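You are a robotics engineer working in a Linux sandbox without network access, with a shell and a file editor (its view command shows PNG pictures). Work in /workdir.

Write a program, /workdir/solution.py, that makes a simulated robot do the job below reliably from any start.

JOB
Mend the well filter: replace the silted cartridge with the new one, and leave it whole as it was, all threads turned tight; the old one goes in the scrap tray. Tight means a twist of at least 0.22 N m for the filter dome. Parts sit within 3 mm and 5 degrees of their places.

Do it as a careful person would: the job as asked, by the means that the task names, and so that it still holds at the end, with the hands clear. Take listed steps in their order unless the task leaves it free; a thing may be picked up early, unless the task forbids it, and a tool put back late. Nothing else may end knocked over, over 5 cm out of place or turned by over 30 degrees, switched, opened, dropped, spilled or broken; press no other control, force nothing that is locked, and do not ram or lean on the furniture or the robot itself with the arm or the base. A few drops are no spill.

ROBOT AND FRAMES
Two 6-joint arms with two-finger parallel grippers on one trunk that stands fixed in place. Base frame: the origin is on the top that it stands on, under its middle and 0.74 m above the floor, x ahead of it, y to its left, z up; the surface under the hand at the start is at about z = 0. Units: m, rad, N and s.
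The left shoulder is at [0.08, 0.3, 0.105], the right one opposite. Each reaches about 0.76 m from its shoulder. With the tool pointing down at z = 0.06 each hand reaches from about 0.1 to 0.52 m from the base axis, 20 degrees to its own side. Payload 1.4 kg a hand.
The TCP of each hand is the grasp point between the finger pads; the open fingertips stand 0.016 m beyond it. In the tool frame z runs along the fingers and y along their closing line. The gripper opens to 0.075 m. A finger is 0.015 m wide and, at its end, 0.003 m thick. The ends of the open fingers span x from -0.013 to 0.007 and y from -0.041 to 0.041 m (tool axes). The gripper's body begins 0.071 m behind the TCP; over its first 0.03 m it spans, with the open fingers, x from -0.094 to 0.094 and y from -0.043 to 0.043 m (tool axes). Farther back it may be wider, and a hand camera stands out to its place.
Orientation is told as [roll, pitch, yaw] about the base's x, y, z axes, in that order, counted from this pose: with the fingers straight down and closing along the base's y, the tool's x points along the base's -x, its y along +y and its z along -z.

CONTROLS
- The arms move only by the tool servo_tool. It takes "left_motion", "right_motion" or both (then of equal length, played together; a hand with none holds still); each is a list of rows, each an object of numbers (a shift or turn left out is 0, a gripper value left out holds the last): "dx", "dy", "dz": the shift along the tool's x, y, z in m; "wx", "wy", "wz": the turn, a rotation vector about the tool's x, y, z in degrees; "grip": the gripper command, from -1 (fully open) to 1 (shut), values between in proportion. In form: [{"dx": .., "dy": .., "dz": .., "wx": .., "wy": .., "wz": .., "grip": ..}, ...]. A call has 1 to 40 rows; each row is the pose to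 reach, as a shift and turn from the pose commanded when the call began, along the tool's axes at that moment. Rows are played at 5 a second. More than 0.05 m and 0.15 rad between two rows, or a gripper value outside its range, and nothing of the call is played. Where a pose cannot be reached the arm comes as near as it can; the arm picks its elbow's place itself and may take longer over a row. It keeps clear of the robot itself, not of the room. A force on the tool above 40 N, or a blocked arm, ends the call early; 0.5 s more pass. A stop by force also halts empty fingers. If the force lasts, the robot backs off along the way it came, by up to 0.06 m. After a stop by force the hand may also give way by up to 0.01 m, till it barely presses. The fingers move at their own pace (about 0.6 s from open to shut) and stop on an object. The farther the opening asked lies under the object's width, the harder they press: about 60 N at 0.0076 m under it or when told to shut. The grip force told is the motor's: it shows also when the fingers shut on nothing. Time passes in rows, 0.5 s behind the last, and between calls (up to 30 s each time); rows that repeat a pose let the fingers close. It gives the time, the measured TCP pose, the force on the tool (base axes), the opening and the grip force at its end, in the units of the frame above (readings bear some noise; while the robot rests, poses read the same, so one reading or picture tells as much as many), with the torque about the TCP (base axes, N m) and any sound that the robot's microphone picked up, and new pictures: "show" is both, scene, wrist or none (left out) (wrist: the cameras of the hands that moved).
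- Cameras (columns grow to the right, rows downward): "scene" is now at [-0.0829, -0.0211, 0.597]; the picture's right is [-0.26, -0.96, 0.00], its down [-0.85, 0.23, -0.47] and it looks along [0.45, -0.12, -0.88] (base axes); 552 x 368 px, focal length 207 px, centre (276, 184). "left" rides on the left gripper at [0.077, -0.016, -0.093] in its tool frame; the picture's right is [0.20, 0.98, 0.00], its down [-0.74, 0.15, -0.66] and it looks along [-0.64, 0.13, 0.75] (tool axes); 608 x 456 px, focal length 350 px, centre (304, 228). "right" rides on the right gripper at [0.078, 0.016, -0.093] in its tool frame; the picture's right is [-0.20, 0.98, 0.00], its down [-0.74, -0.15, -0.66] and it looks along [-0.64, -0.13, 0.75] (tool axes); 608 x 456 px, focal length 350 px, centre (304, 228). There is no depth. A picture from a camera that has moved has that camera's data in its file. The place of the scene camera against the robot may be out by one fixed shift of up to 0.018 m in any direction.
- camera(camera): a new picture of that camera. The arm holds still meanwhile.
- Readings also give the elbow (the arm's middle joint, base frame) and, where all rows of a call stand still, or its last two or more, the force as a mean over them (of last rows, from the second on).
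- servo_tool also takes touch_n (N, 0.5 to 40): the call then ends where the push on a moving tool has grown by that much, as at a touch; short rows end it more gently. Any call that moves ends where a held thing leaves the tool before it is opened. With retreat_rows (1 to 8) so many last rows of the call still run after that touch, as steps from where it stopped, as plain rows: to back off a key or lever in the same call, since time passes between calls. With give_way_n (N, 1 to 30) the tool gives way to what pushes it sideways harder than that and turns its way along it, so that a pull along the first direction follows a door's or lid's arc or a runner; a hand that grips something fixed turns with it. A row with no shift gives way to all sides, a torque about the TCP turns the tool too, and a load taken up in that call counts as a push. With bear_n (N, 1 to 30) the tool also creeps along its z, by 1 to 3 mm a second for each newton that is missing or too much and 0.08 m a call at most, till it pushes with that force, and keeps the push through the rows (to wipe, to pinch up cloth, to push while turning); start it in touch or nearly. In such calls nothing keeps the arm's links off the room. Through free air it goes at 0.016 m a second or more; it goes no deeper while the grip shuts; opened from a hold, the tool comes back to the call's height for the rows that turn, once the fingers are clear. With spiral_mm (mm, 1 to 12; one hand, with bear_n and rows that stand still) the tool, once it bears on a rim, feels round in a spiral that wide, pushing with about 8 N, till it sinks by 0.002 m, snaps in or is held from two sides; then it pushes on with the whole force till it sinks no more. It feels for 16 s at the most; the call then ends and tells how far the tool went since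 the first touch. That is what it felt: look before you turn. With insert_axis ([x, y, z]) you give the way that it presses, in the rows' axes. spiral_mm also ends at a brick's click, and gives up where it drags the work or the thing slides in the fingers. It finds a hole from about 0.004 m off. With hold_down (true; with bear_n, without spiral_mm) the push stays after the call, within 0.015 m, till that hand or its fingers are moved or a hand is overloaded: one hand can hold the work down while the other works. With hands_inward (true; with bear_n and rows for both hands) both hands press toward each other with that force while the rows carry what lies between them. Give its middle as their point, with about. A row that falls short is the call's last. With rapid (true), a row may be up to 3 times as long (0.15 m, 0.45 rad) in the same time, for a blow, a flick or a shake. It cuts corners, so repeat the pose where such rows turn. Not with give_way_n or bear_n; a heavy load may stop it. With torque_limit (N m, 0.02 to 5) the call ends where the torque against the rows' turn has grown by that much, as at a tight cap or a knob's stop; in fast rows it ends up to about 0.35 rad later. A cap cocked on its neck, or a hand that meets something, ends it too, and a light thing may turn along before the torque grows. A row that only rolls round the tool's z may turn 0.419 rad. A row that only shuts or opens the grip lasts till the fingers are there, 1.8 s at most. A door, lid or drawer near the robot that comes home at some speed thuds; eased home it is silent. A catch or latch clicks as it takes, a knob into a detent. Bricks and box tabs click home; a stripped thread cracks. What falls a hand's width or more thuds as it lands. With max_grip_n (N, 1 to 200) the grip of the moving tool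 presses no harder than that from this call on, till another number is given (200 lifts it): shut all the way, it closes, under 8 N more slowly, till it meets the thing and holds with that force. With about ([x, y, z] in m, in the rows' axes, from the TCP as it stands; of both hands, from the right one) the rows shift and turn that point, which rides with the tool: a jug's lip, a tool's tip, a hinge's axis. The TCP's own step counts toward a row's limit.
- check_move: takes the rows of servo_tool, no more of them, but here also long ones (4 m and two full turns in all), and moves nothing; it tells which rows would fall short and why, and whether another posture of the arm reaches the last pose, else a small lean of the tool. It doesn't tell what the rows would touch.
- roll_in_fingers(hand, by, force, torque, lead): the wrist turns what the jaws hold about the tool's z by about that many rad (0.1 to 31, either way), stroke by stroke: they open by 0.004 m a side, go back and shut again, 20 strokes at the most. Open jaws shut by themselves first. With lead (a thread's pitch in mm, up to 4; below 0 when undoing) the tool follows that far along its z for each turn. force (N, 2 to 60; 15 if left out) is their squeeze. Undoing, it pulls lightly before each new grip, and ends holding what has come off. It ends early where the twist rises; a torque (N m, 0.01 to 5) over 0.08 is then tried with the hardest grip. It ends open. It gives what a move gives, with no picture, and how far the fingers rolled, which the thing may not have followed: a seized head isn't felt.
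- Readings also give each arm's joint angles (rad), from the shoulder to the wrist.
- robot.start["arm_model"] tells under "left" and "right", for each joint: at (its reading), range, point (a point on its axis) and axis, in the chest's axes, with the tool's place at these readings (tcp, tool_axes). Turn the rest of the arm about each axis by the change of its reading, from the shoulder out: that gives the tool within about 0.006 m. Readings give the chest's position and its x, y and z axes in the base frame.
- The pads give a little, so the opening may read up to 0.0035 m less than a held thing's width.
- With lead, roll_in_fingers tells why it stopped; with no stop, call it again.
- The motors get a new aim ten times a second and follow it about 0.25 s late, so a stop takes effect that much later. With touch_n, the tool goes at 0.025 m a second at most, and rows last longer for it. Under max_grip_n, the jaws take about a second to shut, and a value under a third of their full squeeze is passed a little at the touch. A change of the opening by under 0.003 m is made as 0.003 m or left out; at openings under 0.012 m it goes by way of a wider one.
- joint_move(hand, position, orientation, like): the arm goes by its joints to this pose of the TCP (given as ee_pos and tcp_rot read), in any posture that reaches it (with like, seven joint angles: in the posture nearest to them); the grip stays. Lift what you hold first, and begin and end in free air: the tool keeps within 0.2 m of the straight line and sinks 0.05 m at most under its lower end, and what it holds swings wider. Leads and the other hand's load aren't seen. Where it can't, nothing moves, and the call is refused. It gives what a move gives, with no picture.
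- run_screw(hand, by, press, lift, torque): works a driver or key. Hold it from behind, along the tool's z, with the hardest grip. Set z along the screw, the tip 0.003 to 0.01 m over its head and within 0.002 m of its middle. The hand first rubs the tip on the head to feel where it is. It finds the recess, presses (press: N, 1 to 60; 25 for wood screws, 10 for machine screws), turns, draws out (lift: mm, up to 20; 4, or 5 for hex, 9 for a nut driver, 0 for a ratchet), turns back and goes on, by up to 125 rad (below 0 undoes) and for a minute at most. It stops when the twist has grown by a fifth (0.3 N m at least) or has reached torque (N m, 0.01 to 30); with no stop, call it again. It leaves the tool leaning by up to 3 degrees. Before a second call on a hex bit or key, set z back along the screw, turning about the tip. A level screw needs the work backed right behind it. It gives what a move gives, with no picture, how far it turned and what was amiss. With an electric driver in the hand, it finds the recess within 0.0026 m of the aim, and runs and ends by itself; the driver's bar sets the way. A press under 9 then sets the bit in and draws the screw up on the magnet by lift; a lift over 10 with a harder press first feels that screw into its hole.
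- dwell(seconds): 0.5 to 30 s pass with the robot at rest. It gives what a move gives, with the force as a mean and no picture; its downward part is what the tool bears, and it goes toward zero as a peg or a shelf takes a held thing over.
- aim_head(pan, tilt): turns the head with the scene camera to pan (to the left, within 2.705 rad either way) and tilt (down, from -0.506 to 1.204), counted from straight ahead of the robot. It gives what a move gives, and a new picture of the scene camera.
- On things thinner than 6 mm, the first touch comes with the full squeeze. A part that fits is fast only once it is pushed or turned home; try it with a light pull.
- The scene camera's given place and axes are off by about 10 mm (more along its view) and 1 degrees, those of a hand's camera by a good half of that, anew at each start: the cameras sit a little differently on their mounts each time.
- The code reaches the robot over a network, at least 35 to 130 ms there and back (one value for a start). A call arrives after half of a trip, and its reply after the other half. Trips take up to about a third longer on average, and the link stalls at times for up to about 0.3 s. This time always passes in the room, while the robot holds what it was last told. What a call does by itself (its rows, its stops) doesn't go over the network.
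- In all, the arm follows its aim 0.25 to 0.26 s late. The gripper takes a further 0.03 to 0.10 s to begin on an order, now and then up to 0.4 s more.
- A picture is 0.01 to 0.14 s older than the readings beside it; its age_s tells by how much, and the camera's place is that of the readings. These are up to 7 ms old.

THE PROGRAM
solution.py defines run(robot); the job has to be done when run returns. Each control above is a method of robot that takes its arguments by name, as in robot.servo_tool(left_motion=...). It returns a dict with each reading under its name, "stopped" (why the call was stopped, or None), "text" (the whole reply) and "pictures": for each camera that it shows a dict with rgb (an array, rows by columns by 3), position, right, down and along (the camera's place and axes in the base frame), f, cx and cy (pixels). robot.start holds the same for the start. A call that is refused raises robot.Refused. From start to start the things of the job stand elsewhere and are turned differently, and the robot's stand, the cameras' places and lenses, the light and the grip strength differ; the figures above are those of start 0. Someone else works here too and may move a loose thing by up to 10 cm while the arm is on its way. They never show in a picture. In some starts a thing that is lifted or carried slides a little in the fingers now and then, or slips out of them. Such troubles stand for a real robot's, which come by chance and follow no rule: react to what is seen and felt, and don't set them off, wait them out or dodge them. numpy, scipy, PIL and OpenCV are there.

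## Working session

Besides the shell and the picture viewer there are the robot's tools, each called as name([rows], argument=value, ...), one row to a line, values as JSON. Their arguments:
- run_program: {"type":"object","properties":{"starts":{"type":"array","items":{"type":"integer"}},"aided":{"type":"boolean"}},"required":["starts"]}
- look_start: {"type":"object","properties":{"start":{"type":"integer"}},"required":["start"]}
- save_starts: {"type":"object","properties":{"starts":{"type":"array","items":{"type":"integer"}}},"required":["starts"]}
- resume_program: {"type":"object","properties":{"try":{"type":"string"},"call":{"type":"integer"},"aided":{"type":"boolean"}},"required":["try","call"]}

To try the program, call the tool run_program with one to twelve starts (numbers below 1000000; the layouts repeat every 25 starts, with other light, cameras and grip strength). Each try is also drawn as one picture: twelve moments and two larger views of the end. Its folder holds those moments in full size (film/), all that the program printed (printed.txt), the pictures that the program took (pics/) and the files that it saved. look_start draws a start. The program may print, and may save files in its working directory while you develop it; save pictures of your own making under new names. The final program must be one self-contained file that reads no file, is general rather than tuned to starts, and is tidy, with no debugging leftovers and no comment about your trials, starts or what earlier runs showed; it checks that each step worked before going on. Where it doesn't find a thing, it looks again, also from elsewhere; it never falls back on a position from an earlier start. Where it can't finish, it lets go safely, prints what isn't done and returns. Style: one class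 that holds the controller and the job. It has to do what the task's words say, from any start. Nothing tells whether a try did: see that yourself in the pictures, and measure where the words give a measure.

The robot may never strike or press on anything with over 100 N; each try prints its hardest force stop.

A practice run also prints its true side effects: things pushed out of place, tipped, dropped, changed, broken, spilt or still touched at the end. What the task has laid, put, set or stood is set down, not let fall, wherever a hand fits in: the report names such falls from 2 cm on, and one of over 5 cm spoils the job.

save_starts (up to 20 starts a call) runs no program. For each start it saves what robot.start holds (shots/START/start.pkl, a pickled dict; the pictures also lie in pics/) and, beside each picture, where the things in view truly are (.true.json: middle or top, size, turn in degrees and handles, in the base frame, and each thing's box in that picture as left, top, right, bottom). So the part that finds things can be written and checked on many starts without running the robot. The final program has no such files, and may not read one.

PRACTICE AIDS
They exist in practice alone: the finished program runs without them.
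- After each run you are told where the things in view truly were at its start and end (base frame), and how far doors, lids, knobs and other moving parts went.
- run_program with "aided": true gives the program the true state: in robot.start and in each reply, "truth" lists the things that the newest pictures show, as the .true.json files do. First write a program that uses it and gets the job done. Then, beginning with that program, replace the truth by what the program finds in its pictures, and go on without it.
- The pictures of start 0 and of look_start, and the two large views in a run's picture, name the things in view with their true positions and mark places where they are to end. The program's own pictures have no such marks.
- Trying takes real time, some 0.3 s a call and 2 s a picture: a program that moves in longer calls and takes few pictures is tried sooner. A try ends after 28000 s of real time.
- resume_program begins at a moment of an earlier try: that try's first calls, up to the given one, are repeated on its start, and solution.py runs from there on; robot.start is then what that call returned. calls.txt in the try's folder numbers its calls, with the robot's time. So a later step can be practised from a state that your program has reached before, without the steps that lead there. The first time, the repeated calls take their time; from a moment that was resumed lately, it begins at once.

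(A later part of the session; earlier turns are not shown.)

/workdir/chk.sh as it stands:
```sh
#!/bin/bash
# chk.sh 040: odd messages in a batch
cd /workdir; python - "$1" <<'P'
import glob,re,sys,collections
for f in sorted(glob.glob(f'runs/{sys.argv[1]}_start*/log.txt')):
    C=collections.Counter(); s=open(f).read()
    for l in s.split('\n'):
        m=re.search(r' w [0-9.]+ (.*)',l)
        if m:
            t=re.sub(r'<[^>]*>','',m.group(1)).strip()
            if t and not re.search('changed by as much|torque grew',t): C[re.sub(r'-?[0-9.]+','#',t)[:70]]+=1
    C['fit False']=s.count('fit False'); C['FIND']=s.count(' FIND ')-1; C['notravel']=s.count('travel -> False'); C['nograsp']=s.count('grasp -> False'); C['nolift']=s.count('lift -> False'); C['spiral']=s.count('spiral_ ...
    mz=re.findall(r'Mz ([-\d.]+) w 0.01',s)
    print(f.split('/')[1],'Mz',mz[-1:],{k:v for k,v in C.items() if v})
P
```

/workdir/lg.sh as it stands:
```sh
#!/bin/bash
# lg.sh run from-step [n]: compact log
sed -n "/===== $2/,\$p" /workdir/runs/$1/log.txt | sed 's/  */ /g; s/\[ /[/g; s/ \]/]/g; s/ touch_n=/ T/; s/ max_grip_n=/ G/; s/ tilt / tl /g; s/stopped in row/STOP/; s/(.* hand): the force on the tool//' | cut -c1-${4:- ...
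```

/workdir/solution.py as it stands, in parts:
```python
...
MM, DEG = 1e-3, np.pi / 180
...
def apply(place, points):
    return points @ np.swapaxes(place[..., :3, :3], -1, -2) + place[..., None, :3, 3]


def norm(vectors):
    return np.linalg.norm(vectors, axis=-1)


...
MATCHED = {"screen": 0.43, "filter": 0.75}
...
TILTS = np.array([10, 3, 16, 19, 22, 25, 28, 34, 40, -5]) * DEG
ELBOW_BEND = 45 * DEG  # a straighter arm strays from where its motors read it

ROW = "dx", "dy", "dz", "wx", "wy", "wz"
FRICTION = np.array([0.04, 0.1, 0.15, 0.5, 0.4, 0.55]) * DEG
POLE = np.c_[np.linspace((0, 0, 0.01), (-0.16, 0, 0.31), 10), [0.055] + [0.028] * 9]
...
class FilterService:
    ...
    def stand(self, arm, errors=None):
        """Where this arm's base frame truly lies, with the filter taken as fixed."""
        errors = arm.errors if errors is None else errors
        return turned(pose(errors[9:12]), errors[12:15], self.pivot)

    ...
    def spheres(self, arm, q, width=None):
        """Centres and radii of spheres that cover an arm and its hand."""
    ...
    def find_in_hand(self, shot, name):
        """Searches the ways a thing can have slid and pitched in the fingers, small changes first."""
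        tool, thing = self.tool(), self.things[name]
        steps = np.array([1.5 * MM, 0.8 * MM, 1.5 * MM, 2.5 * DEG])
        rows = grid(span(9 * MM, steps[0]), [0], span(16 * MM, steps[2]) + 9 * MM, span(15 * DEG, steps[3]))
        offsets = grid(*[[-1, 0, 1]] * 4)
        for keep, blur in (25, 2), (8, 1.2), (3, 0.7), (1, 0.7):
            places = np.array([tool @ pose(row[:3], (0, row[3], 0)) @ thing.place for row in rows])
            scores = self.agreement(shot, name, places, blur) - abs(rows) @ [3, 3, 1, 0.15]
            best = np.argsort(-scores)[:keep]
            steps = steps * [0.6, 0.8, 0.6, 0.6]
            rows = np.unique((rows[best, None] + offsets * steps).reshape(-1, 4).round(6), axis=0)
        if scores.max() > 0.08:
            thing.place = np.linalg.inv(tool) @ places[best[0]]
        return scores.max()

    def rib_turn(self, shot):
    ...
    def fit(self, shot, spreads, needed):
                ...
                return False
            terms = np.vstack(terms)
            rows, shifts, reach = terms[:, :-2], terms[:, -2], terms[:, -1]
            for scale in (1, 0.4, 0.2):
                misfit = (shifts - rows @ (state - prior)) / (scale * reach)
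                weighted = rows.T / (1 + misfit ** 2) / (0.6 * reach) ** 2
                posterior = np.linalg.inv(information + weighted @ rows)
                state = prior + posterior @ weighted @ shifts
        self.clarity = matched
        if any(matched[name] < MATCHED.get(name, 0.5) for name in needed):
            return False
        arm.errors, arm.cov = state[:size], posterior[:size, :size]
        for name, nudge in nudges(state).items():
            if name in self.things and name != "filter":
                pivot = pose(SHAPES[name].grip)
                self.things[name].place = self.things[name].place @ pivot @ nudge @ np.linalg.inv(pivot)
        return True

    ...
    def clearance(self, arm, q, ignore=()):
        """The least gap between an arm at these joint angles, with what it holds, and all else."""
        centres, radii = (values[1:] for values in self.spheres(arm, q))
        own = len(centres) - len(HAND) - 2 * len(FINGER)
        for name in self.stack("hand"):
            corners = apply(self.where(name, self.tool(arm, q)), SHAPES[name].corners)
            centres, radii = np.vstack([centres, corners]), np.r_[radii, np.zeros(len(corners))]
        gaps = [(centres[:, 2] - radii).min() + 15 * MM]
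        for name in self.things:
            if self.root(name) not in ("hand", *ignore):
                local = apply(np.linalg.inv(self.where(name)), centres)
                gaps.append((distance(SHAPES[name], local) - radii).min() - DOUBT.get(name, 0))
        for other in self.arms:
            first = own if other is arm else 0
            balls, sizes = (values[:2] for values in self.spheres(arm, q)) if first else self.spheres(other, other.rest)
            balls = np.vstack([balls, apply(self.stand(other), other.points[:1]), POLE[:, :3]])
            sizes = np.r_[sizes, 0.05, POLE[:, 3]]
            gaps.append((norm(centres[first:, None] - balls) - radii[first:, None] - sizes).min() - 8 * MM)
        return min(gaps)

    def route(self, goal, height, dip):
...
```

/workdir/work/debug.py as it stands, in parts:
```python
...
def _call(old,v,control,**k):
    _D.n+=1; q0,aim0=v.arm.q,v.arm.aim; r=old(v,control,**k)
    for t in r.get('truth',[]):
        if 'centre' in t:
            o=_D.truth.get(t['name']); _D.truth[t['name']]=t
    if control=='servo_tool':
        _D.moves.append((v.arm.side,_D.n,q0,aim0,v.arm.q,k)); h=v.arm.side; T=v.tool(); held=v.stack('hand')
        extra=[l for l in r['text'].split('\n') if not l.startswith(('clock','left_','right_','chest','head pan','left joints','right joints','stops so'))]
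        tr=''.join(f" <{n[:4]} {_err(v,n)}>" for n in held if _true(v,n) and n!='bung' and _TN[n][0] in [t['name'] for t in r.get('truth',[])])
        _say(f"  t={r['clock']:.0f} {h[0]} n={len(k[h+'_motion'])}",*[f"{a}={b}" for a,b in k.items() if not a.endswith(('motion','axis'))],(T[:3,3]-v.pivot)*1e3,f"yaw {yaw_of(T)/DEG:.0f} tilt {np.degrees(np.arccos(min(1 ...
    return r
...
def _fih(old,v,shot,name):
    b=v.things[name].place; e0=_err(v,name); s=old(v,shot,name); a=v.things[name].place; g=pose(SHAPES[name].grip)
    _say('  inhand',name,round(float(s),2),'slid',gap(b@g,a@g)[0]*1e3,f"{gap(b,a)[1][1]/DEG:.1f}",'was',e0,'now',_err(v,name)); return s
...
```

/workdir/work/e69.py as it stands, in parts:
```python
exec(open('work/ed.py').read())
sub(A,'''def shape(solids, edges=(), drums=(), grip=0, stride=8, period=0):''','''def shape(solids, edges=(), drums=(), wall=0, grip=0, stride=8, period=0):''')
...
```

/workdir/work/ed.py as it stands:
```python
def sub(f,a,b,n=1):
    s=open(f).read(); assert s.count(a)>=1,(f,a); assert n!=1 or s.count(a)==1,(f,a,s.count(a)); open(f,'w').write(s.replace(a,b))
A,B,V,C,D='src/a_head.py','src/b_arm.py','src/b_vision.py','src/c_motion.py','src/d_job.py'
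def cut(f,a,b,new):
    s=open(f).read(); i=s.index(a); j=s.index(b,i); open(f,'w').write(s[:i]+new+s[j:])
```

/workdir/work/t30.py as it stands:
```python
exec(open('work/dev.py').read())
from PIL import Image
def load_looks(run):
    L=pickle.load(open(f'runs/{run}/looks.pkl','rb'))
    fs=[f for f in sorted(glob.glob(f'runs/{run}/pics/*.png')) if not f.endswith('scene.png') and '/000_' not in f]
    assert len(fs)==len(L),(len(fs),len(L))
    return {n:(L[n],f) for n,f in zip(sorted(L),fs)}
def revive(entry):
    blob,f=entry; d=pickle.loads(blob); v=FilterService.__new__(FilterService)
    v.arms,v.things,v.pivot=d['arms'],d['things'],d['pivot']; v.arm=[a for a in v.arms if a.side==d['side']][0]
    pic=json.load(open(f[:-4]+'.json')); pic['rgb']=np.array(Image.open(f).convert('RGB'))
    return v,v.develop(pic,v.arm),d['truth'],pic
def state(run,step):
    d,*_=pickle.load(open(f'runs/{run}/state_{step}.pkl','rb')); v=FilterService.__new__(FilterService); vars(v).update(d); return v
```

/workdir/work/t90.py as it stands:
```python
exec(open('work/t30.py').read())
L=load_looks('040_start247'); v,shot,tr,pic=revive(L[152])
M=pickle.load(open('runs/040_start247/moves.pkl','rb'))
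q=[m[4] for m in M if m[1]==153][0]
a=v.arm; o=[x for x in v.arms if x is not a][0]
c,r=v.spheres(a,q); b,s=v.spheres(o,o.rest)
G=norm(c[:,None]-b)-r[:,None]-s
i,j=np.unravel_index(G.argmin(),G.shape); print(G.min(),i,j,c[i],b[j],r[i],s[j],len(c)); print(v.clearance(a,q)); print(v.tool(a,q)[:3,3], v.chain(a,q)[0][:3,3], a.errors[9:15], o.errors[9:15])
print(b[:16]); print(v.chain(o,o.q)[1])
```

```bash
cd /workdir; for r in 024_start46 027_start71 031_start101 032_start127 032_start141 033_start128 039_start213 040_start211 040_start216; do echo "== $r"; grep -n -i "left the\|leaves the\|slip\|lost\|thud" runs/$r/log.txt | sed 's/  */ /g' | cut -c1-260 | head -4; done
```

```text
== 024_start46
338:251 t=388 r n=17 [ -31.7 -184.5 151.3] yaw 56 tilt 16.2 F [-1 0 0] Mz 0.04 w 0.0 <scre err[-19.8 -5.2 101.2] tilt 0.1/0> stopped in row 5 (right hand): the held thing left the tool; the commanded pose is now the measured one
== 027_start71
317:230 t=405 l n=23 [ 75.1 318.7 154.2] yaw 21 tilt 9.0 F [ 0 -1 0] Mz 0.01 w 0.0 <scre err[ 88.8 -60.5 107.2] tilt 1.9/90> stopped in row 5 (left hand): the held thing left the tool; the commanded pose is now the measured one
== 031_start101
129:98 t=201 r n=5 [ -1. 0.1 181.4] yaw 47 tilt 19.1 F [0 0 0] Mz 0.0 w 0.0 <dome err[-0.9 -0.1 22. ] tilt 0.2/0 dyaw 0 true 91> stopped in row 5 (right hand): the held thing left the tool; the commanded pose is now the measured one
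== 032_start127
221:159 t=314 r n=5 [ 1.4 -0.5 122.4] yaw 62 tilt 10.6 F [0 1 0] Mz 0.0 w 0.0 <old err[ 0.3 -0.1 36.4] tilt 0.1/0> stopped in row 5 (right hand): the held thing left the tool; the commanded pose is now the measured one
439:305 t=597 r n=3 [-66.3 214.1 120.9] yaw 76 tilt 22.7 F [ 0 1 -1] Mz -0.03 w 0.0 <dome err[-0.2 -5.2 24.1] tilt 0.4/0 dyaw 1 true 121> stopped in row 3 (right hand): the held thing left the tool; the commanded pose is now the measured one
== 032_start141
354:255 t=448 l n=3 [-142.7 -21. 121.7] yaw -78 tilt 19.4 F [ 0 -1 0] Mz 0.01 w 0.0 <dome err[ 0.6 7.2 23.9] tilt 0.2/0 dyaw -3 true 15> stopped in row 3 (left hand): the held thing left the tool; the commanded pose is now the measured one
410:295 t=507 l n=16 [ 21.8 -8.5 159.8] yaw 53 tilt 5.7 F [-3 2 -3] Mz 0.05 w 0.0 stopped in row 16 (left hand): the held thing left the tool; the commanded pose is now the measured one
== 033_start128
131:94 t=195 r n=5 [ 0.9 -0.6 207.8] yaw 32 tilt 22.9 F [0 1 1] Mz 0.01 w 0.0 <dome err[ 1.1 0.3 48.8] tilt 0.7/0 dyaw -15 true 92> the left forearm leant on something, up to 5 N stopped in row 5 (right hand): the held thing left the tool; the commanded pose i
== 039_start213
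228:158 t=298 r n=19 [ 184.3 -138.6 155.7] yaw -10 tilt 19.9 F [-1 0 -1] Mz 0.06 w 0.0048 <old err[ 45.6 -91.9 108.7] tilt 0.2/90> stopped in row 11 (right hand): the held thing left the tool; the commanded pose is now the measured one
== 040_start211
134:95 t=198 r n=5 [ -0.7 -1.2 231.9] yaw 36 tilt 21.7 F [1 0 0] Mz 0.04 w 0.0 <dome err[-1.9 -1. 73. ] tilt 0.5/0 dyaw -8 true 91> stopped in row 5 (right hand): the held thing left the tool; the commanded pose is now the measured one
374:258 t=443 r n=5 [ -35.2 -195.4 121.4] yaw -63 tilt 22.2 F [-1 0 0] Mz -0.02 w 0.0 <dome err[-5.4 7.6 24.1] tilt 0.2/0 dyaw -2 true -14> stopped in row 5 (right hand): the held thing left the tool; the commanded pose is now the measured one
== 040_start216
186:132 t=248 l n=17 [ 97.6 174.9 156.2] yaw -7 tilt 9.0 F [ 0 0 -1] Mz -0.04 w 0.003 <scre err[ 4.2 66.5 105.1] tilt 0.8/0> stopped in row 10 (left hand): the held thing left the tool; the commanded pose is now the measured one
```

```bash
cd /workdir; python - <<'E'
exec(open('work/ed.py').read())
sub(V,"        self.clarity = matched\n","")
sub(V,"places[best[0]]\n        return scores.max()\n","places[best[0]]\n")
cut(C,"        for other in self.arms:\n            first =","        return min(gaps)",'''        for other in self.arms:
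            balls, sizes = self.spheres(other, q if other is arm else other.rest)
            balls = np.c_[balls[:2], sizes[:2]] if other is arm else np.c_[balls, sizes + ARMS_APART]
            balls = np.vstack([balls, np.r_[apply(self.stand(other), other.points)[0], 0.05], POLE])
            first = own if other is arm else 0
            apart = norm(centres[first:, None] - balls[:, :3]) - radii[first:, None] - balls[:, 3]
            gaps.append(apart.min() - 8 * MM)
''')
sub(B,"ELBOW_BEND = 45 * DEG  # a straighter arm strays from where its motors read it\n","ELBOW_BEND = 45 * DEG  # a straighter arm strays from where its motors read it\nARMS_APART = 37 * MM  # any closer, and the robot itself holds the arm back\n")
E
cat > mk.sh <<'E'
#!/bin/bash
cd /workdir
if [ "$1" = final ]; then cat src/*.py > solution.py; else cat src/*.py work/debug.py | sed 's/^        if any(matched\[name\] < MATCHED/        self.clarity = matched\n&/; s/^        if scores.max() > 0.08:/        self.score = scores.max()\n&/' > solution.py; [ -n "$1" ] && echo "RESUME=('$1','$2')" >> solution.py; fi
python -m pyflakes solution.py 2>/dev/null | grep -v "imported but\|redefinition\|RESUME\|never used" ; python -c "import ast;ast.parse(open('solution.py').read())"
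E
sed -i "s/s=old(v,shot,name); a=v.things/old(v,shot,name); s=v.score; a=v.things/" work/debug.py; ./mk.sh; grep -n "self.clarity\|self.score" solution.py; python work/t90.py | sed -n 2p; awk 'length>120{print FILENAME": "FNR}' src/*.py
```

```text
549:        self.score = scores.max()
673:        self.clarity = matched
-0.001866344587301387
src/a_head.py: 259
src/c_motion.py: 59
src/c_motion.py: 244
```

run_program(starts=[272,250,252,253,255,259,262,264,265,267,269,274], aided=false)

```text
start 272: the program ran to its end; ended at 723 s after 364 calls; force stops 0; side effects: none; picture: runs/041_start272/film.png
truly, at the start (base frame, m): new cartridge middle [0.324, 0.051, 0.035], turned 137.0 degrees; wire screen middle [0.2, 0.15, 0.071], turned -90.0 degrees; filter dome middle [0.2, 0.15, 0.102], turned -90.0 degrees; scrap top [0.22, -0.24, 0.004], turned -90.0 degrees; leaflet middle [0.517, 0.148, 0.133], turned -79.0 degrees; scrap tray middle [0.22, -0.24, 0.018], turned -90.0 degrees; seal grease box middle [0.615, -0.59, 0.028], turned -75.0 degrees
truly, at the end (base frame, m): wire screen middle [0.2, 0.15, 0.071], turned -89.0 degrees; filter dome middle [0.2, 0.15, 0.102], turned -51.0 degrees; silted cartridge middle [0.241, -0.204, 0.039], turned -173.0 degrees; scrap top [0.22, -0.24, 0.004], turned -90.0 degrees; scrap tray middle [0.22, -0.24, 0.018], turned -90.0 degrees; leaflet middle [0.517, 0.148, 0.133], turned -79.0 degrees; seal grease box middle [0.615, -0.59, 0.028], turned -75.0 degrees
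Trying again, because the old cartridge isn't where it was set down.
calls 364 real 1096

start 250: the program ran to its end; ended at 658 s after 344 calls; force stops 0; side effects: none; picture: runs/041_start250/film.png
truly, at the start (base frame, m): new cartridge middle [0.073, -0.091, 0.035], turned -170.0 degrees; wire screen middle [0.25, 0.1, 0.071], turned -90.0 degrees; filter dome middle [0.25, 0.1, 0.102], turned -90.0 degrees; silted cartridge middle [0.25, 0.1, 0.063], turned -90.0 degrees; scrap top [0.27, -0.29, 0.004], turned -90.0 degrees; scrap tray middle [0.27, -0.29, 0.018], turned -90.0 degrees; leaflet middle [0.568, 0.021, 0.133], turned -106.0 degrees; seal grease box middle [0.665, -0.64, 0.028], turned -75.0 degrees
truly, at the end (base frame, m): new cartridge middle [0.25, 0.101, 0.063], turned 139.0 degrees; wire screen middle [0.249, 0.101, 0.071], turned -90.0 degrees; filter dome middle [0.25, 0.1, 0.102], turned -43.0 degrees; silted cartridge middle [0.269, -0.289, 0.039], turned -133.0 degrees; scrap top [0.27, -0.29, 0.004], turned -90.0 degrees; scrap tray middle [0.27, -0.29, 0.018], turned -90.0 degrees; leaflet middle [0.568, 0.021, 0.133], turned -106.0 degrees
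calls 344 real 1059

start 252: the program ran to its end; ended at 424 s after 219 calls; force stops 0; side effects: none; picture: runs/041_start252/film.png
truly, at the start (base frame, m): new cartridge middle [0.355, -0.348, 0.035], turned 86.0 degrees; wire screen middle [0.212, -0.212, 0.071], turned -45.0 degrees; filter dome middle [0.212, -0.212, 0.102], turned -45.0 degrees; scrap top [0.502, -0.474, 0.004], turned -45.0 degrees; leaflet middle [0.464, -0.139, 0.133], turned -39.0 degrees; scrap tray middle [0.502, -0.474, 0.018], turned -45.0 degrees
truly, at the end (base frame, m): new cartridge middle [0.213, -0.212, 0.063], turned 174.0 degrees; wire screen middle [-0.11, -0.111, 0.031], turned 8.0 degrees; sealing bung middle [-0.11, -0.112, 0.066], turned 8.0 degrees; filter dome middle [0.18, 0.037, 0.049], turned 75.0 degrees; silted cartridge middle [0.454, -0.455, 0.039], turned -146.0 degrees; leaflet middle [0.464, -0.139, 0.133], turned -39.0 degrees; scrap tray middle [0.502, -0.474, 0.018], turned -45.0 degrees
Trying again, because there is no clear way for the arm.
Trying again, because there is no clear way for the arm.
Trying again, because there is no clear way for the arm.
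Trying again, because there is no clear way for the arm.
Stopped, because there is no clear way for the arm. Not done: refit the screen, refit the dome, tighten the dome
calls 219 real 694

start 253: the program ran to its end; ended at 627 s after 326 calls; force stops 0; side effects: none; picture: runs/041_start253/film.png
truly, at the start (base frame, m): wire screen middle [0.212, -0.212, 0.071], turned -45.0 degrees; filter dome middle [0.212, -0.212, 0.102], turned -45.0 degrees; scrap top [0.502, -0.474, 0.004], turned -45.0 degrees; leaflet middle [0.582, -0.171, 0.133], turned -57.0 degrees; scrap tray middle [0.502, -0.474, 0.018], turned -45.0 degrees
truly, at the end (base frame, m): wire screen middle [0.214, -0.211, 0.071], turned -46.0 degrees; filter dome middle [0.212, -0.212, 0.102], turned 36.0 degrees; silted cartridge middle [0.473, -0.459, 0.039], turned -156.0 degrees; leaflet middle [0.582, -0.171, 0.133], turned -57.0 degrees; scrap tray middle [0.502, -0.474, 0.018], turned -45.0 degrees
calls 326 real 1035

start 255: the program ran to its end; ended at 625 s after 332 calls; force stops 0; side effects: none; picture: runs/041_start255/film.png
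truly, at the start (base frame, m): new cartridge middle [0.402, -0.3, 0.035], turned 156.0 degrees; wire screen middle [0.247, -0.177, 0.071], turned -45.0 degrees; filter dome middle [0.247, -0.177, 0.102], turned -45.0 degrees; scrap top [0.537, -0.438, 0.004], turned -45.0 degrees; scrap tray middle [0.537, -0.438, 0.018], turned -45.0 degrees; leaflet middle [0.513, 0.016, 0.133], turned -60.0 degrees
truly, at the end (base frame, m): wire screen middle [0.249, -0.176, 0.071], turned 5.0 degrees; filter dome middle [0.247, -0.177, 0.102], turned 31.0 degrees; silted cartridge middle [0.488, -0.418, 0.039], turned -91.0 degrees; scrap tray middle [0.537, -0.438, 0.018], turned -45.0 degrees; leaflet middle [0.513, 0.016, 0.133], turned -60.0 degrees
calls 332 real 999

start 259: the program ran to its end; ended at 596 s after 327 calls; force stops 0; side effects: none; picture: runs/041_start259/film.png
truly, at the start (base frame, m): new cartridge middle [0.445, -0.256, 0.035], turned 63.0 degrees; wire screen middle [0.247, -0.177, 0.071], turned -45.0 degrees; filter dome middle [0.247, -0.177, 0.102], turned -45.0 degrees; scrap tray middle [0.537, -0.438, 0.018], turned -45.0 degrees; leaflet middle [0.534, -0.073, 0.133], turned -58.0 degrees
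truly, at the end (base frame, m): wire screen middle [0.248, -0.177, 0.071], turned -45.0 degrees; filter dome middle [0.247, -0.177, 0.102], turned 39.0 degrees; silted cartridge middle [0.491, -0.42, 0.039], turned -99.0 degrees; scrap tray middle [0.537, -0.438, 0.018], turned -45.0 degrees; leaflet middle [0.534, -0.073, 0.133], turned -58.0 degrees
calls 327 real 956

start 262: the program ran to its end; ended at 605 s after 333 calls; force stops 0; side effects: none; picture: runs/041_start262/film.png
truly, at the start (base frame, m): new cartridge middle [0.414, -0.323, 0.035], turned 115.0 degrees; wire screen middle [0.247, -0.177, 0.071], turned -45.0 degrees; filter dome middle [0.247, -0.177, 0.102], turned -45.0 degrees; scrap tray middle [0.537, -0.438, 0.018], turned -45.0 degrees; leaflet middle [0.607, -0.177, 0.133], turned -58.0 degrees
truly, at the end (base frame, m): wire screen middle [0.248, -0.175, 0.071], turned -15.0 degrees; filter dome middle [0.247, -0.177, 0.102], turned 32.0 degrees; silted cartridge middle [0.487, -0.419, 0.039], turned -93.0 degrees; leaflet middle [0.607, -0.177, 0.133], turned -58.0 degrees; scrap tray middle [0.537, -0.438, 0.018], turned -45.0 degrees
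calls 333 real 991

start 264: the program ran to its end; ended at 615 s after 331 calls; force stops 0; side effects: none; picture: runs/041_start264/film.png
truly, at the start (base frame, m): new cartridge middle [0.239, -0.369, 0.035], turned 46.0 degrees; wire screen middle [0.247, -0.177, 0.071], turned -45.0 degrees; filter dome middle [0.247, -0.177, 0.102], turned -45.0 degrees; scrap tray middle [0.537, -0.438, 0.018], turned -45.0 degrees; leaflet middle [0.584, -0.111, 0.133], turned -37.0 degrees
truly, at the end (base frame, m): wire screen middle [0.248, -0.176, 0.07], turned -41.0 degrees; filter dome middle [0.247, -0.177, 0.102], turned 36.0 degrees; silted cartridge middle [0.489, -0.421, 0.039], turned -96.0 degrees; scrap tray middle [0.537, -0.438, 0.018], turned -45.0 degrees; leaflet middle [0.584, -0.111, 0.133], turned -37.0 degrees
calls 331 real 1000

start 265: the program ran to its end; ended at 619 s after 352 calls; force stops 0; side effects: none; picture: runs/041_start265/film.png
truly, at the start (base frame, m): new cartridge middle [0.319, 0.386, 0.035], turned 40.0 degrees; wire screen middle [0.389, 0.318, 0.071], turned -135.0 degrees; sealing bung middle [0.389, 0.318, 0.106], turned -135.0 degrees; filter dome middle [0.389, 0.318, 0.102], turned -135.0 degrees; silted cartridge middle [0.389, 0.318, 0.063], turned -135.0 degrees; scrap top [0.214, 0.1, 0.004], turned 126.0 degrees; scrap tray middle [0.214, 0.1, 0.018], turned 126.0 degrees; leaflet middle [0.569, 0.02, 0.133], turned -148.0 degrees
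truly, at the end (base frame, m): new cartridge middle [0.39, 0.318, 0.063], turned 56.0 degrees; wire screen middle [0.389, 0.318, 0.071], turned -67.0 degrees; filter dome middle [0.389, 0.318, 0.102], turned 1.0 degrees; silted cartridge middle [0.213, 0.1, 0.039], turned 169.0 degrees; leaflet middle [0.569, 0.02, 0.133], turned -148.0 degrees; scrap tray middle [0.214, 0.1, 0.018], turned 126.0 degrees
calls 352 real 949

start 267: the program ran to its end; ended at 615 s after 334 calls; force stops 0; side effects: none; picture: runs/041_start267/film.png
truly, at the start (base frame, m): new cartridge middle [0.364, -0.36, 0.035], turned -145.0 degrees; wire screen middle [0.212, -0.212, 0.071], turned -45.0 degrees; filter dome middle [0.212, -0.212, 0.102], turned -45.0 degrees; scrap top [0.502, -0.474, 0.004], turned -45.0 degrees; leaflet middle [0.571, -0.137, 0.133], turned -57.0 degrees; scrap tray middle [0.502, -0.474, 0.018], turned -45.0 degrees
truly, at the end (base frame, m): wire screen middle [0.213, -0.211, 0.071], turned -96.0 degrees; filter dome middle [0.212, -0.212, 0.102], turned 32.0 degrees; silted cartridge middle [0.455, -0.456, 0.039], turned -152.0 degrees; leaflet middle [0.571, -0.137, 0.133], turned -57.0 degrees; scrap tray middle [0.502, -0.474, 0.018], turned -45.0 degrees
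calls 334 real 946

start 269: the program ran to its end; ended at 615 s after 344 calls; force stops 0; side effects: none; picture: runs/041_start269/film.png
truly, at the start (base frame, m): new cartridge middle [0.377, -0.293, 0.035], turned 62.0 degrees; wire screen middle [0.247, -0.177, 0.071], turned -45.0 degrees; filter dome middle [0.247, -0.177, 0.102], turned -45.0 degrees; scrap top [0.537, -0.438, 0.004], turned -45.0 degrees; scrap tray middle [0.537, -0.438, 0.018], turned -45.0 degrees; leaflet middle [0.544, -0.06, 0.133], turned -47.0 degrees
truly, at the end (base frame, m): wire screen middle [0.248, -0.177, 0.071], turned -45.0 degrees; filter dome middle [0.247, -0.177, 0.102], turned 36.0 degrees; silted cartridge middle [0.489, -0.42, 0.039], turned -90.0 degrees; scrap tray middle [0.537, -0.438, 0.018], turned -45.0 degrees; leaflet middle [0.544, -0.06, 0.133], turned -47.0 degrees
calls 344 real 999

start 274: the program ran to its end; ended at 668 s after 356 calls; force stops 0; side effects: none; picture: runs/041_start274/film.png
truly, at the start (base frame, m): new cartridge middle [0.103, 0.058, 0.035], turned -110.0 degrees; wire screen middle [0.25, 0.1, 0.071], turned -90.0 degrees; filter dome middle [0.25, 0.1, 0.102], turned -90.0 degrees; scrap top [0.27, -0.29, 0.004], turned -90.0 degrees; scrap tray middle [0.27, -0.29, 0.018], turned -90.0 degrees; leaflet middle [0.57, 0.083, 0.133], turned -103.0 degrees; seal grease box middle [0.665, -0.64, 0.028], turned -75.0 degrees
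truly, at the end (base frame, m): wire screen middle [0.251, 0.099, 0.071], turned -91.0 degrees; filter dome middle [0.25, 0.1, 0.102], turned -49.0 degrees; silted cartridge middle [0.29, -0.292, 0.039], turned -128.0 degrees; scrap top [0.27, -0.29, 0.004], turned -90.0 degrees; scrap tray middle [0.27, -0.29, 0.018], turned -90.0 degrees; leaflet middle [0.57, 0.083, 0.133], turned -103.0 degrees
calls 356 real 980
```

```bash
cd /workdir; ./chk.sh 041; grep -n "parking\|plan ->\|=====\|travel\|RETIRE\|FIND\|search" runs/041_start252/log.txt | sed 's/  */ /g' | cut -c1-130 | sed -n '14,90p'
```

```text
041_start250 Mz ['0.97'] {}
041_start252 Mz ['0.05'] {'right hand out of reach, approached as far as the arm can: row # (row ': 10, 'notravel': 10}
041_start253 Mz ['1.23'] {}
041_start255 Mz ['1.32'] {}
041_start259 Mz ['1.26'] {}
041_start262 Mz ['1.28'] {}
041_start264 Mz ['0.99'] {}
041_start265 Mz ['1.2'] {'left hand out of reach, approached as far as the arm can: row # (row #': 1}
041_start267 Mz ['1.03'] {}
041_start269 Mz ['1.23'] {}
041_start272 Mz ['0.93'] {'fit False': 2, 'notravel': 1}
041_start274 Mz ['0.95'] {}
32:19 search new cartridge scene 0.3 [353.2 235.8 0. ] 0
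34:21 search tray hand 0.96 [ 286.2 -269. 0. ] 134
35:21 search new cartridge hand 0.93 [ 143.2 -141.2 0. ] 0
36:21 ===== unscrew_the_dome
112:80 ===== set_the_dome_aside
113:81 search new cartridge scene 0.12 [ 51.3 -111.3 0. ] 0
114:81 parking -> @[144.9 -4.4 0. ]
116:81 plan -> (right 0.384 0.491)
152:107 search dome hand 0.67 [-66.8 211.4 0. ] 73
155:107 ===== set_the_screen_aside
156:108 search new cartridge scene 0.15 [ 81.2 -72.2 0. ] 0
157:108 parking -> @[-111.6 -112.8 0. ]
159:108 plan -> (right 0.436 1.369)
197:138 search screen hand 0.89 [-324.4 107.9 0. ] 0
199:138 ===== scrap_the_old_cartridge
201:138 plan -> (right 0.175 1.369)
204:141 search tray hand 0.88 [ 283.5 -266.2 0. ] 135
208:141 plan -> (right 0.175 1.369)
247:169 ===== fit_the_new_cartridge
249:169 plan -> (right 0.175 -0.198)
251:171 search new cartridge hand 0.96 [ 144.2 -139.2 0. ] 0
288:198 ===== refit_the_screen
290:198 plan -> (right 0.384 1.439)
292:199 travel -> False
294:200 travel -> False
299:202 plan -> (right 0.384 1.439)
301:203 travel -> False
303:204 travel -> False
308:206 plan -> (right 0.384 1.439)
310:207 travel -> False
312:208 travel -> False
317:210 plan -> (right 0.384 1.439)
319:211 travel -> False
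321:212 travel -> False
326:214 plan -> (right 0.384 1.439)
328:215 travel -> False
330:216 travel -> False
334:218 RETIRE [689s]
```

View /workdir/runs/041_start252/film.png

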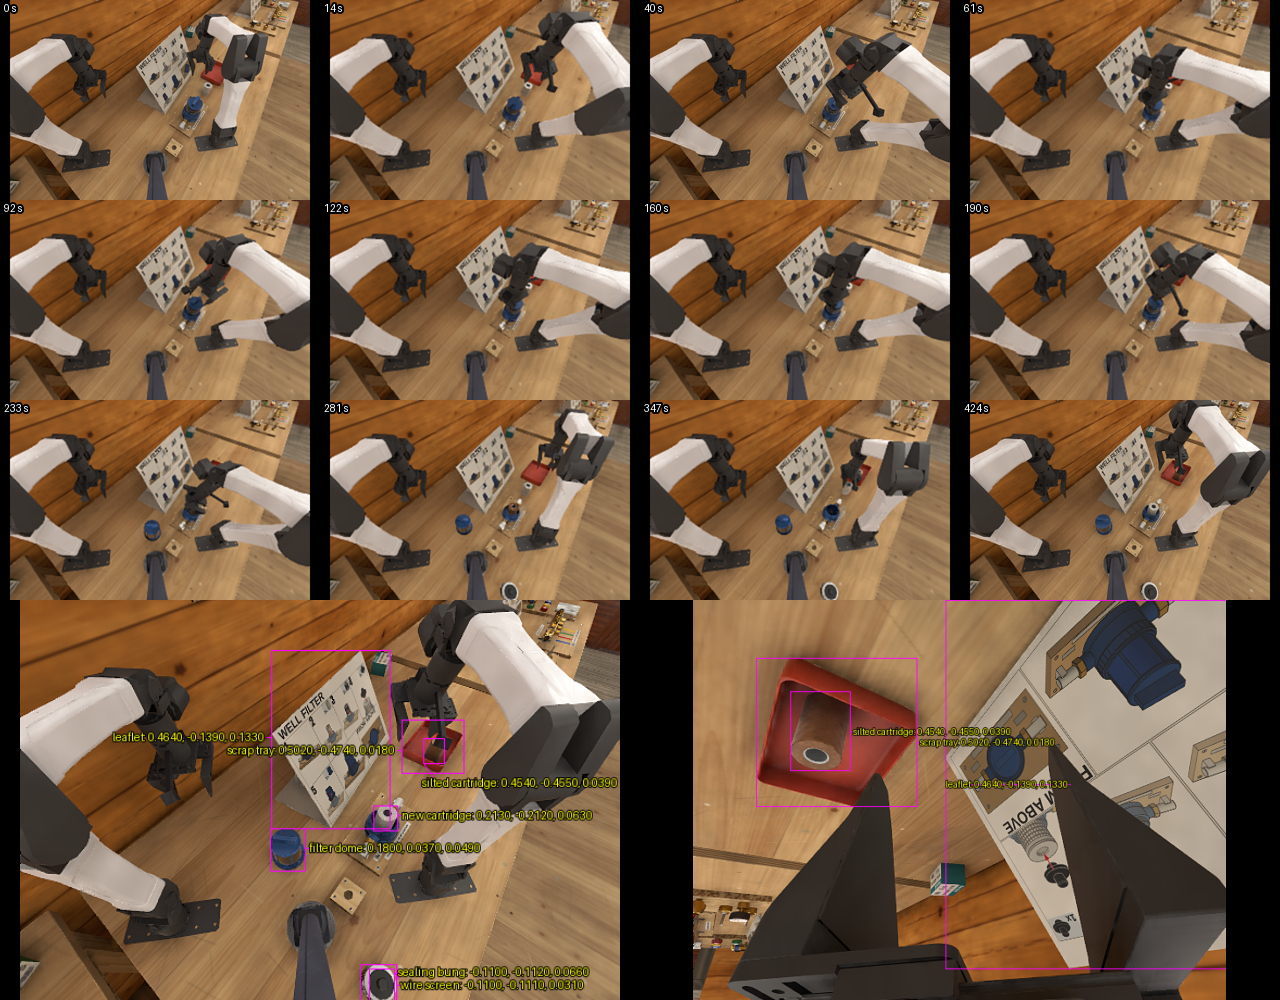

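```bash
cd /workdir; ./lg.sh 041_start252 refit_the_screen 12 330; grep "out of reach" runs/041_start265/log.txt | sed 's/  */ /g'| cut -c1-300;  ./lg.sh 041_start252 set_the_dome 8 200; ./lg.sh 041_start252 set_the_screen 40 200 | tail -22; sed -i 's/e\[:110\] for e in extra/e[:190] for e in extra/' work/debug.py
```

```text
198 ===== refit_the_screen
198 TAKE screen @[211.8 -217.8 40.] [625s]
198 plan -> (right 0.384 1.439)
199 t=381 r n=24 [-190. 122.8 145.2] yaw 82 tl 18.5 F [1 -1 -2] Mz 0.09 w 0.0747 right hand out of reach, approached as far as the arm can: row 15 (row 15: the arm would meet the robot's body
199 travel -> False
200 t=382 r n=11 [-189.8 123.4 145.2] yaw 81 tl 18.6 F [1 -2 -1] Mz 0.05 w 0.0747 right hand out of reach, approached as far as the arm can: row 2 (row 2: the arm would meet the robot's body; 
200 travel -> False
200 FREE_HAND [635s]
201 t=383 r n=2 [-189.8 123.4 145.2] yaw 81 tl 18.6 F [1 -1 0] Mz 0.06 w 0.0747 
202 t=384 r n=2 [-191.1 127.2 176.2] yaw 81 tl 19.6 F [2 -2 -4] Mz 0.05 w 0.0747 
202 TAKE screen @[211.8 -217.8 40.] [640s]
202 plan -> (right 0.384 1.439)
89 t=190 l n=2 [ -5.3 2.2 161.7] yaw 0 tilt 4.9 F [-7 -1 -5] Mz -0.03 w 0.075 left hand out of reach, approached as far as the arm can: row 1 (row 1: joint 4 at its end (1 is at the should
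80 ===== set_the_dome_aside
81 search new cartridge scene 0.12 [51.3 -111.3 0.] 0
81 parking -> @[144.9 -4.4 0.]
81 TAKE dome @[144.9 -4.4 0.] [321s]
81 plan -> (right 0.384 0.491)
82 t=183 r n=8 [-27.4 -14. 204.7] yaw 28 tl 21.7 F [2 1 4] Mz 0.07 w 0.075 
83 fit True {'filter': 0.91, 'dome': 0.8} tool [-0.2 -0.3 -0.2] moved [0.3 0.1 0.1] 
83 fit True {'filter': 0.91, 'dome': 0.81} tool [0. -0. -0.] moved [-0. -0. 0.] 
120 t=240 r n=5 [-0.3 -2.7 125.4] yaw 79 tl 24.6 F [-2 0 -5] Mz 0.0 w 0.0557 
121 t=242 r n=4 [-1. -2.7 135.9] yaw 79 tl 24.6 F [-2 0 -3] Mz -0.02 w 0.0557 
122 t=243 r n=5 [-0.7 -2.6 147.8] yaw 79 tl 24.7 F [-2 0 -5] Mz 0.07 w 0.0557 
123 t=245 r n=4 [-0.4 -4.6 160.3] yaw 79 tl 24.6 F [-2 1 -5] Mz -0.01 w 0.0557 
123 PARK screen @[-111.6 -112.8 0.] [427s]
123 BRING screen @[-111.6 -112.8 0.] [427s]
124 inhand screen 0.3 slid [0.3 0.1 -0.4] -0.5 was now 
125 t=252 r n=26 [-321.8 106.8 70.6] yaw 132 tl 23.2 F [0 0 2] Mz 0.03 w 0.0557 
126 inhand screen 0.27 slid [-0.2 -0. -0.4] 1.0 was now 
126 bring -> (2.313 shot)
126 LOWER screen @[-111.6 -112.8 0.] 2.313 [449s]
127 t=254 r n=1 [-322.4 103.1 66.6] yaw 133 tl 24.8 F [-2 3 1] Mz 0.02 w 0.0557 
128 t=255 r n=2 [-324.7 107.5 69.3] yaw 132 tl 25.7 F [1 -2 -3] Mz 0.05 w 0.0557 
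129 t=256 r n=2 [-322.5 104.4 67.6] yaw 133 tl 25.6 F [-3 4 1] Mz 0.08 w 0.0557 
130 t=257 r n=4 T10 [-322. 104.6 58.4] yaw 132 tl 25.1 F [-1 -1 3] Mz 0.04 w 0.0557 
131 t=259 r n=4 T10 [-323.1 103.3 50.9] yaw 133 tl 25.3 F [0 0 2] Mz 0.01 w 0.0557 STOP 4  changed by as much as was asked; the commanded pose now l
132 t=260 r n=3 bear_n=8 [-322.9 102.8 49.1] yaw 133 tl 25.4 F [5 -5 16] Mz 0.07 w 0.0557 
132 bear -> 0.002
132 LET_GO screen @[-111.6 -112.8 0.] None [464s]
133 t=262 r n=2 [-323. 103.8 50.7] yaw 133 tl 25.7 F [-1 1 0] Mz 0.0 w 0.0747 
134 t=264 r n=5 [-323.3 103.5 58.] yaw 133 tl 25.2 F [1 -1 -4] Mz 0.01 w 0.0747 
135 t=266 r n=7 [-323.3 103.5 78.] yaw 133 tl 25.6 F [0 0 -4] Mz 0.0 w 0.0747 
```

```bash
cd /workdir; ./lg.sh 041_start272 scrap_the_old 100 170 | sed -n '1,6p;24,100p' | grep -v " T10 \| n=2 "
```

```text
147 ===== scrap_the_old_cartridge
147 SCRAP_PLACE [509s]
147 plan -> (left 0.698 -0.001)
148 t=290 l n=40 [42.2 -180.4 137.2] yaw -63 tl 21.9 F [-3 6 -2] Mz 0.07 w 0.075 
149 t=292 l n=5 [-18.9 -221.3 136.1] yaw -74 tl 22.7 F [-3 7 -3] Mz 0.03 w 0.075 
150 search tray hand 0.92 [22. -389.2 0.] 91
162 t=314 l n=4 [1.3 0.4 115.3] yaw -0 tl 40.1 F [-1 3 -4] Mz -0.05 w 0.0471 
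163 t=315 l n=4 [0.1 -0.3 123.9] yaw -0 tl 40.1 F [0 -1 -4] Mz -0.03 w 0.0471 
164 t=317 l n=4 [2.6 1.2 134.3] yaw 0 tl 40.3 F [-1 -2 -4] Mz 0.04 w 0.0471 
164 PARK old cartridge @[233.1 -201.7 4.] [559s]
164 BRING old cartridge @[233.1 -201.7 4.] [559s]
165 inhand old cartridge 0.28 slid [-1.3 0.5 4.2] 4.1 was now 
166 t=323 l n=18 [37.1 -339.5 106.] yaw -86 tl 43.2 F [1 -2 2] Mz 0.09 w 0.0471 
167 inhand old cartridge 0.26 slid [2.7 -0.6 -6.1] -5.0 was now 
167 bring -> (-1.500 shot)
167 fit True {'tray': 0.89} tool [-0.3 0.3 2.1] moved [1.3 -1.9 -0.] 
167 not_red -> 0.000
167 LOWER old cartridge @[233.1 -201.7 4.] -1.500 [577s]
168 t=326 l n=4 [42.3 -348.3 101.8] yaw -86 tl 39.9 F [-4 9 -4] Mz 0.01 w 0.0471 
177 t=338 l n=5 bear_n=8 [43.5 -355.1 60.7] yaw -86 tl 41.3 F [0 -1 9] Mz 0.15 w 0.0471 
177 bear -> 0.002
177 LET_GO old cartridge @[233.1 -201.7 4.] tray [598s]
179 t=340 l n=5 [41.6 -351.3 64.1] yaw -86 tl 39.7 F [-2 3 -3] Mz 0.07 w 0.075 
180 t=343 l n=7 [43.3 -352.6 81.1] yaw -86 tl 40.5 F [0 0 -3] Mz 0.01 w 0.075 
181 t=344 l n=5 [41.9 -353.1 95.1] yaw -86 tl 40.5 F [1 -1 -3] Mz 0.02 w 0.075 
183 fit False {'filter': 0.0, 'old ca': 0.36} tool [0. 0. 0.] moved [0. 0. 0.] 
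183 travel -> False
184 t=354 l n=24 [49. -325.9 124.7] yaw -116 tl 40.3 F [7 -9 2] Mz -0.01 w 0.075 
185 fit False {'filter': 0.0, 'old ca': 0.29} tool [0. 0. 0.] moved [0. 0. 0.] 
185 FREE_HAND [622s]
187 SCRAP_PLACE [623s]
187 plan -> (right 0.052 0.779)
187 RETIRE [625s]
188 t=368 l n=38 [157.6 156.6 214.8] yaw 0 tl 17.1 F [7 1 6] Mz -0.09 w 0.075 
188 CALIBRATE [637s]
188 BACK_OFF [637s]
189 t=370 r n=8 [77.4 -442.3 209.4] yaw 0 tl 16.8 F [2 1 3] Mz -0.08 w 0.075 
190 t=376 r n=24 [-21.7 -68.3 200.7] yaw 74 tl 15.1 F [1 1 2] Mz 0.07 w 0.075 
191 fit True {'finger': 1.0} tool [-0. 0. 0.] moved 
191 search filter hand 0.83 [6.3 22.5 0.] -88
191 fit True {'filter': 0.95} tool [-2. 9.9 -5.2] moved [0. 0. 0.] 
192 t=380 r n=12 [28.7 -63.2 180.6] yaw 112 tl 17.2 F [-6 -9 -6] Mz -0.07 w 0.075 
193 fit True {'filter': 0.89} tool [-1.5 1.2 0.6] moved [0. 0. 0.] 
194 t=383 r n=10 [48.1 -37. 180.2] yaw 143 tl 18.9 F [-3 -9 -6] Mz -0.01 w 0.075 
195 fit True {'filter': 0.92} tool [0.4 -0.1 0.3] moved [0. 0. 0.] 
196 t=387 r n=17 [-20.4 -66. 178.6] yaw 73 tl 24.9 F [0 0 -2] Mz 0.06 w 0.075 
197 fit True {'filter': 0.92} tool [0.3 -0.4 -0.4] moved [0. 0. 0.] 
198 t=390 r n=12 [-59.9 -38.9 178.9] yaw 34 tl 16.5 F [0 -3 -4] Mz 0.05 w 0.075 
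199 fit True {'filter': 0.96} tool [0.7 -0.6 -1.] moved [0. 0. 0.] 
200 t=394 r n=10 [-59.2 -2.5 183.3] yaw 4 tl 18.9 F [-3 -10 -6] Mz 0.02 w 0.075 
201 fit True {'filter': 0.93} tool [-0.8 0.3 -0.3] moved [0. 0. 0.] 
202 t=398 r n=17 [-10.6 -38.7 187.9] yaw 73 tl 23.5 F [3 10 6] Mz -0.04 w 0.075 
203 fit True {'filter': 0.93} tool [-0.9 -0.1 -0.3] moved [0. 0. 0.] 
204 t=404 r n=22 [1.2 -399. 140.] yaw 18 tl 3.4 F [-1 2 2] Mz -0.08 w 0.075 
205 search tray hand 0.9 [16.2 -393.1 0.] 89
205 fit True {'filter': 0.0, 'tray': 0.61, 'old ca': 0.58} tool [-0.5 -0.6 3.7] moved [3.4 -2.1 -0.] 
206 not_red -> 0.180
206 ===== fit_the_new_cartridge
206 TAKE new cartridge @[192.8 141.8 28.] [684s]
206 plan -> (right 0.384 0.926)
207 t=410 r n=16 [104.5 -120. 117.9] yaw 53 tl 21.7 F [2 4 3] Mz -0.08 w 0.075 
208 search new cartridge hand 0.85 [124.2 -103.7 0.] 0
208 fit True {'filter': 0.96, 'new ca': 0.71} tool [0.4 1.8 0.5] moved [0.1 5. 0.] 
209 GRASP new cartridge @[317.1 43. 58.] [696s]
213 t=418 r n=1 [123.8 -98.6 56.8] yaw 53 tl 21.9 F [4 4 2] Mz 0.01 w 0.075 
215 t=421 r n=4 G45 [124.7 -99.3 56.7] yaw 53 tl 22.0 F [-2 -1 0] Mz 0.02 w 0.0466 
```

```bash
cd /workdir; python work/t81.py 041_start252 set_the_screen_aside screen | awk '{printf "%s | ", $0} END{print ""}' | cut -c1-3000
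```

```text
{'leaflet': (None, array([ 0.453, -0.144,  0.   ])), 'filter': (None, array([ 0.212, -0.218,  0.   ])), 'wall': (None, array([ 0.212, -0.218,  0.   ])), 'dome': (None, array([ 0.145, -0.004, -0.   ])), 'tray': (None, array([ 0.498, -0.487,  0.   ])), 'new cartridge': (None, array([ 0.355, -0.359,  0.   ])), 'screen': ('filter', array([ 0.212, -0.218,  0.04 ])), 'bung': ('screen', array([ 0.212, -0.218,  0.089]))} | [-0.36 -0.2 ] 0.32 False 17.9 | [-0.36 -0.18] 0.31 False 6.3 | [-0.36 -0.16] 0.31 False -inf | [-0.36 -0.14] 0.31 False -inf | [-0.36 -0.12] 0.32 False -inf | [-0.36  0.12] 0.42 True 12.6 | [-0.36  0.14] 0.44 True 6.2 | [-0.36  0.16] 0.45 True -inf | [-0.36  0.18] 0.47 False -inf | [-0.36  0.2 ] 0.48 False -inf | [-0.34 -0.2 ] 0.3 False 17.9 | [-0.34 -0.18] 0.29 False 12.6 | [-0.34 -0.16] 0.29 False -6.0 | [-0.34 -0.14] 0.3 False -inf | [-0.34  0.14] 0.42 True 12.6 | [-0.34  0.16] 0.44 True 5.5 | [-0.34  0.18] 0.45 True -inf | [-0.34  0.2 ] 0.47 True -inf | [-0.32 -0.2 ] 0.28 False 17.9 | [-0.32 -0.18] 0.27 True 17.9 | [-0.32 -0.16] 0.27 True 4.7 | [-0.32 -0.14] 0.28 True -inf | [-0.32  0.14] 0.41 True 8.5 | [-0.32  0.16] 0.43 True 12.2 | [-0.32  0.18] 0.44 True 2.7 | [-0.32  0.2 ] 0.46 True -inf | [-0.3 -0.2] 0.26 True 17.9 | [-0.3  -0.18] 0.25 True 17.9 | [-0.3  -0.16] 0.25 True 12.2 | [-0.3  -0.14] 0.26 True -5.1 | [-0.3   0.18] 0.43 True 6.6 | [-0.3  0.2] 0.45 True -inf | [-0.28 -0.2 ] 0.24 True 17.9 | [-0.28 -0.18] 0.23 True 17.9 | [-0.28 -0.16] 0.23 True 17.9 | [-0.28 -0.14] 0.24 True 9.2 | [-0.28  0.2 ] 0.43 True -inf | [-0.26 -0.2 ] 0.22 True 14.8 | [-0.26 -0.18] 0.21 True 14.8 | [-0.26 -0.16] 0.21 True 14.8 | [-0.26 -0.14] 0.22 True 14.8 | [-0.24 -0.2 ] 0.2 True 12.7 | [-0.24 -0.18] 0.19 True 12.7 | [-0.24 -0.16] 0.19 True 12.7 | [-0.24 -0.14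] 0.2 True 12.7 | [-0.24 -0.12] 0.2 True 12.7 | [-0.22 -0.2 ] 0.18 True 11.2 | [-0.22 -0.18] 0.17 True 10.6 | [-0.22 -0.16] 0.17 True 10.6 | [-0.22 -0.14] 0.18 True 12.7 | [-0.22 -0.12] 0.18 True 12.7 | [ 0.12 -0.12] 0.17 False 11.2 | [ 0.14 -0.2 ] 0.19 False 12.7 | [ 0.14 -0.18] 0.19 False 12.7 | [ 0.14 -0.16] 0.19 False 12.7 | [ 0.14 -0.14] 0.19 False 12.7 | [ 0.14 -0.12] 0.19 False 12.7 | [ 0.16 -0.2 ] 0.21 False 14.8 | [ 0.16 -0.18] 0.21 False 14.8 | [ 0.16 -0.16] 0.21 False 14.8 | [ 0.16 -0.14] 0.21 False 14.8 | [ 0.16 -0.12] 0.21 False 14.8 | [ 0.16 -0.1 ] 0.22 False 14.8 | [ 0.18 -0.2 ] 0.23 False 16.3 | [ 0.18 -0.18] 0.23 False 16.3 | [ 0.18 -0.16] 0.23 False 16.3 | [ 0.18 -0.14] 0.23 False 16.3 | [ 0.18 -0.12] 0.23 False 17.9 | [ 0.18 -0.1 ] 0.24 False 17.9 | [ 0.2 -0.2] 0.25 False 17.9 | [ 0.2  -0.18] 0.25 False 17.9 | [ 0.2  -0.16] 0.25 False 17.9 | [ 0.2  -0.14] 0.25 False 17.9 | [ 0.2  -0.12] 0.25 False 17.9 | [ 0.2 -0.1] 0.25 False 17.9 | [ 0.22 -0.2 ] 0.27 False 17.9 | [ 0.22 -0.18] 0.27 False 17.9 | [ 0.22 -0.16] 0.27 False 17.9 | [ 0.22 -0.14] 0.27 False 17.9 | [ 0.22 -0.12] 0.27 False 17.9 | [ 0.22 -0.1 ] 0.27 False 17.9 | [ 0.24 -0.2 ] 0.29 False 17.9 | [ 0.24 -0.18] 0.2
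```

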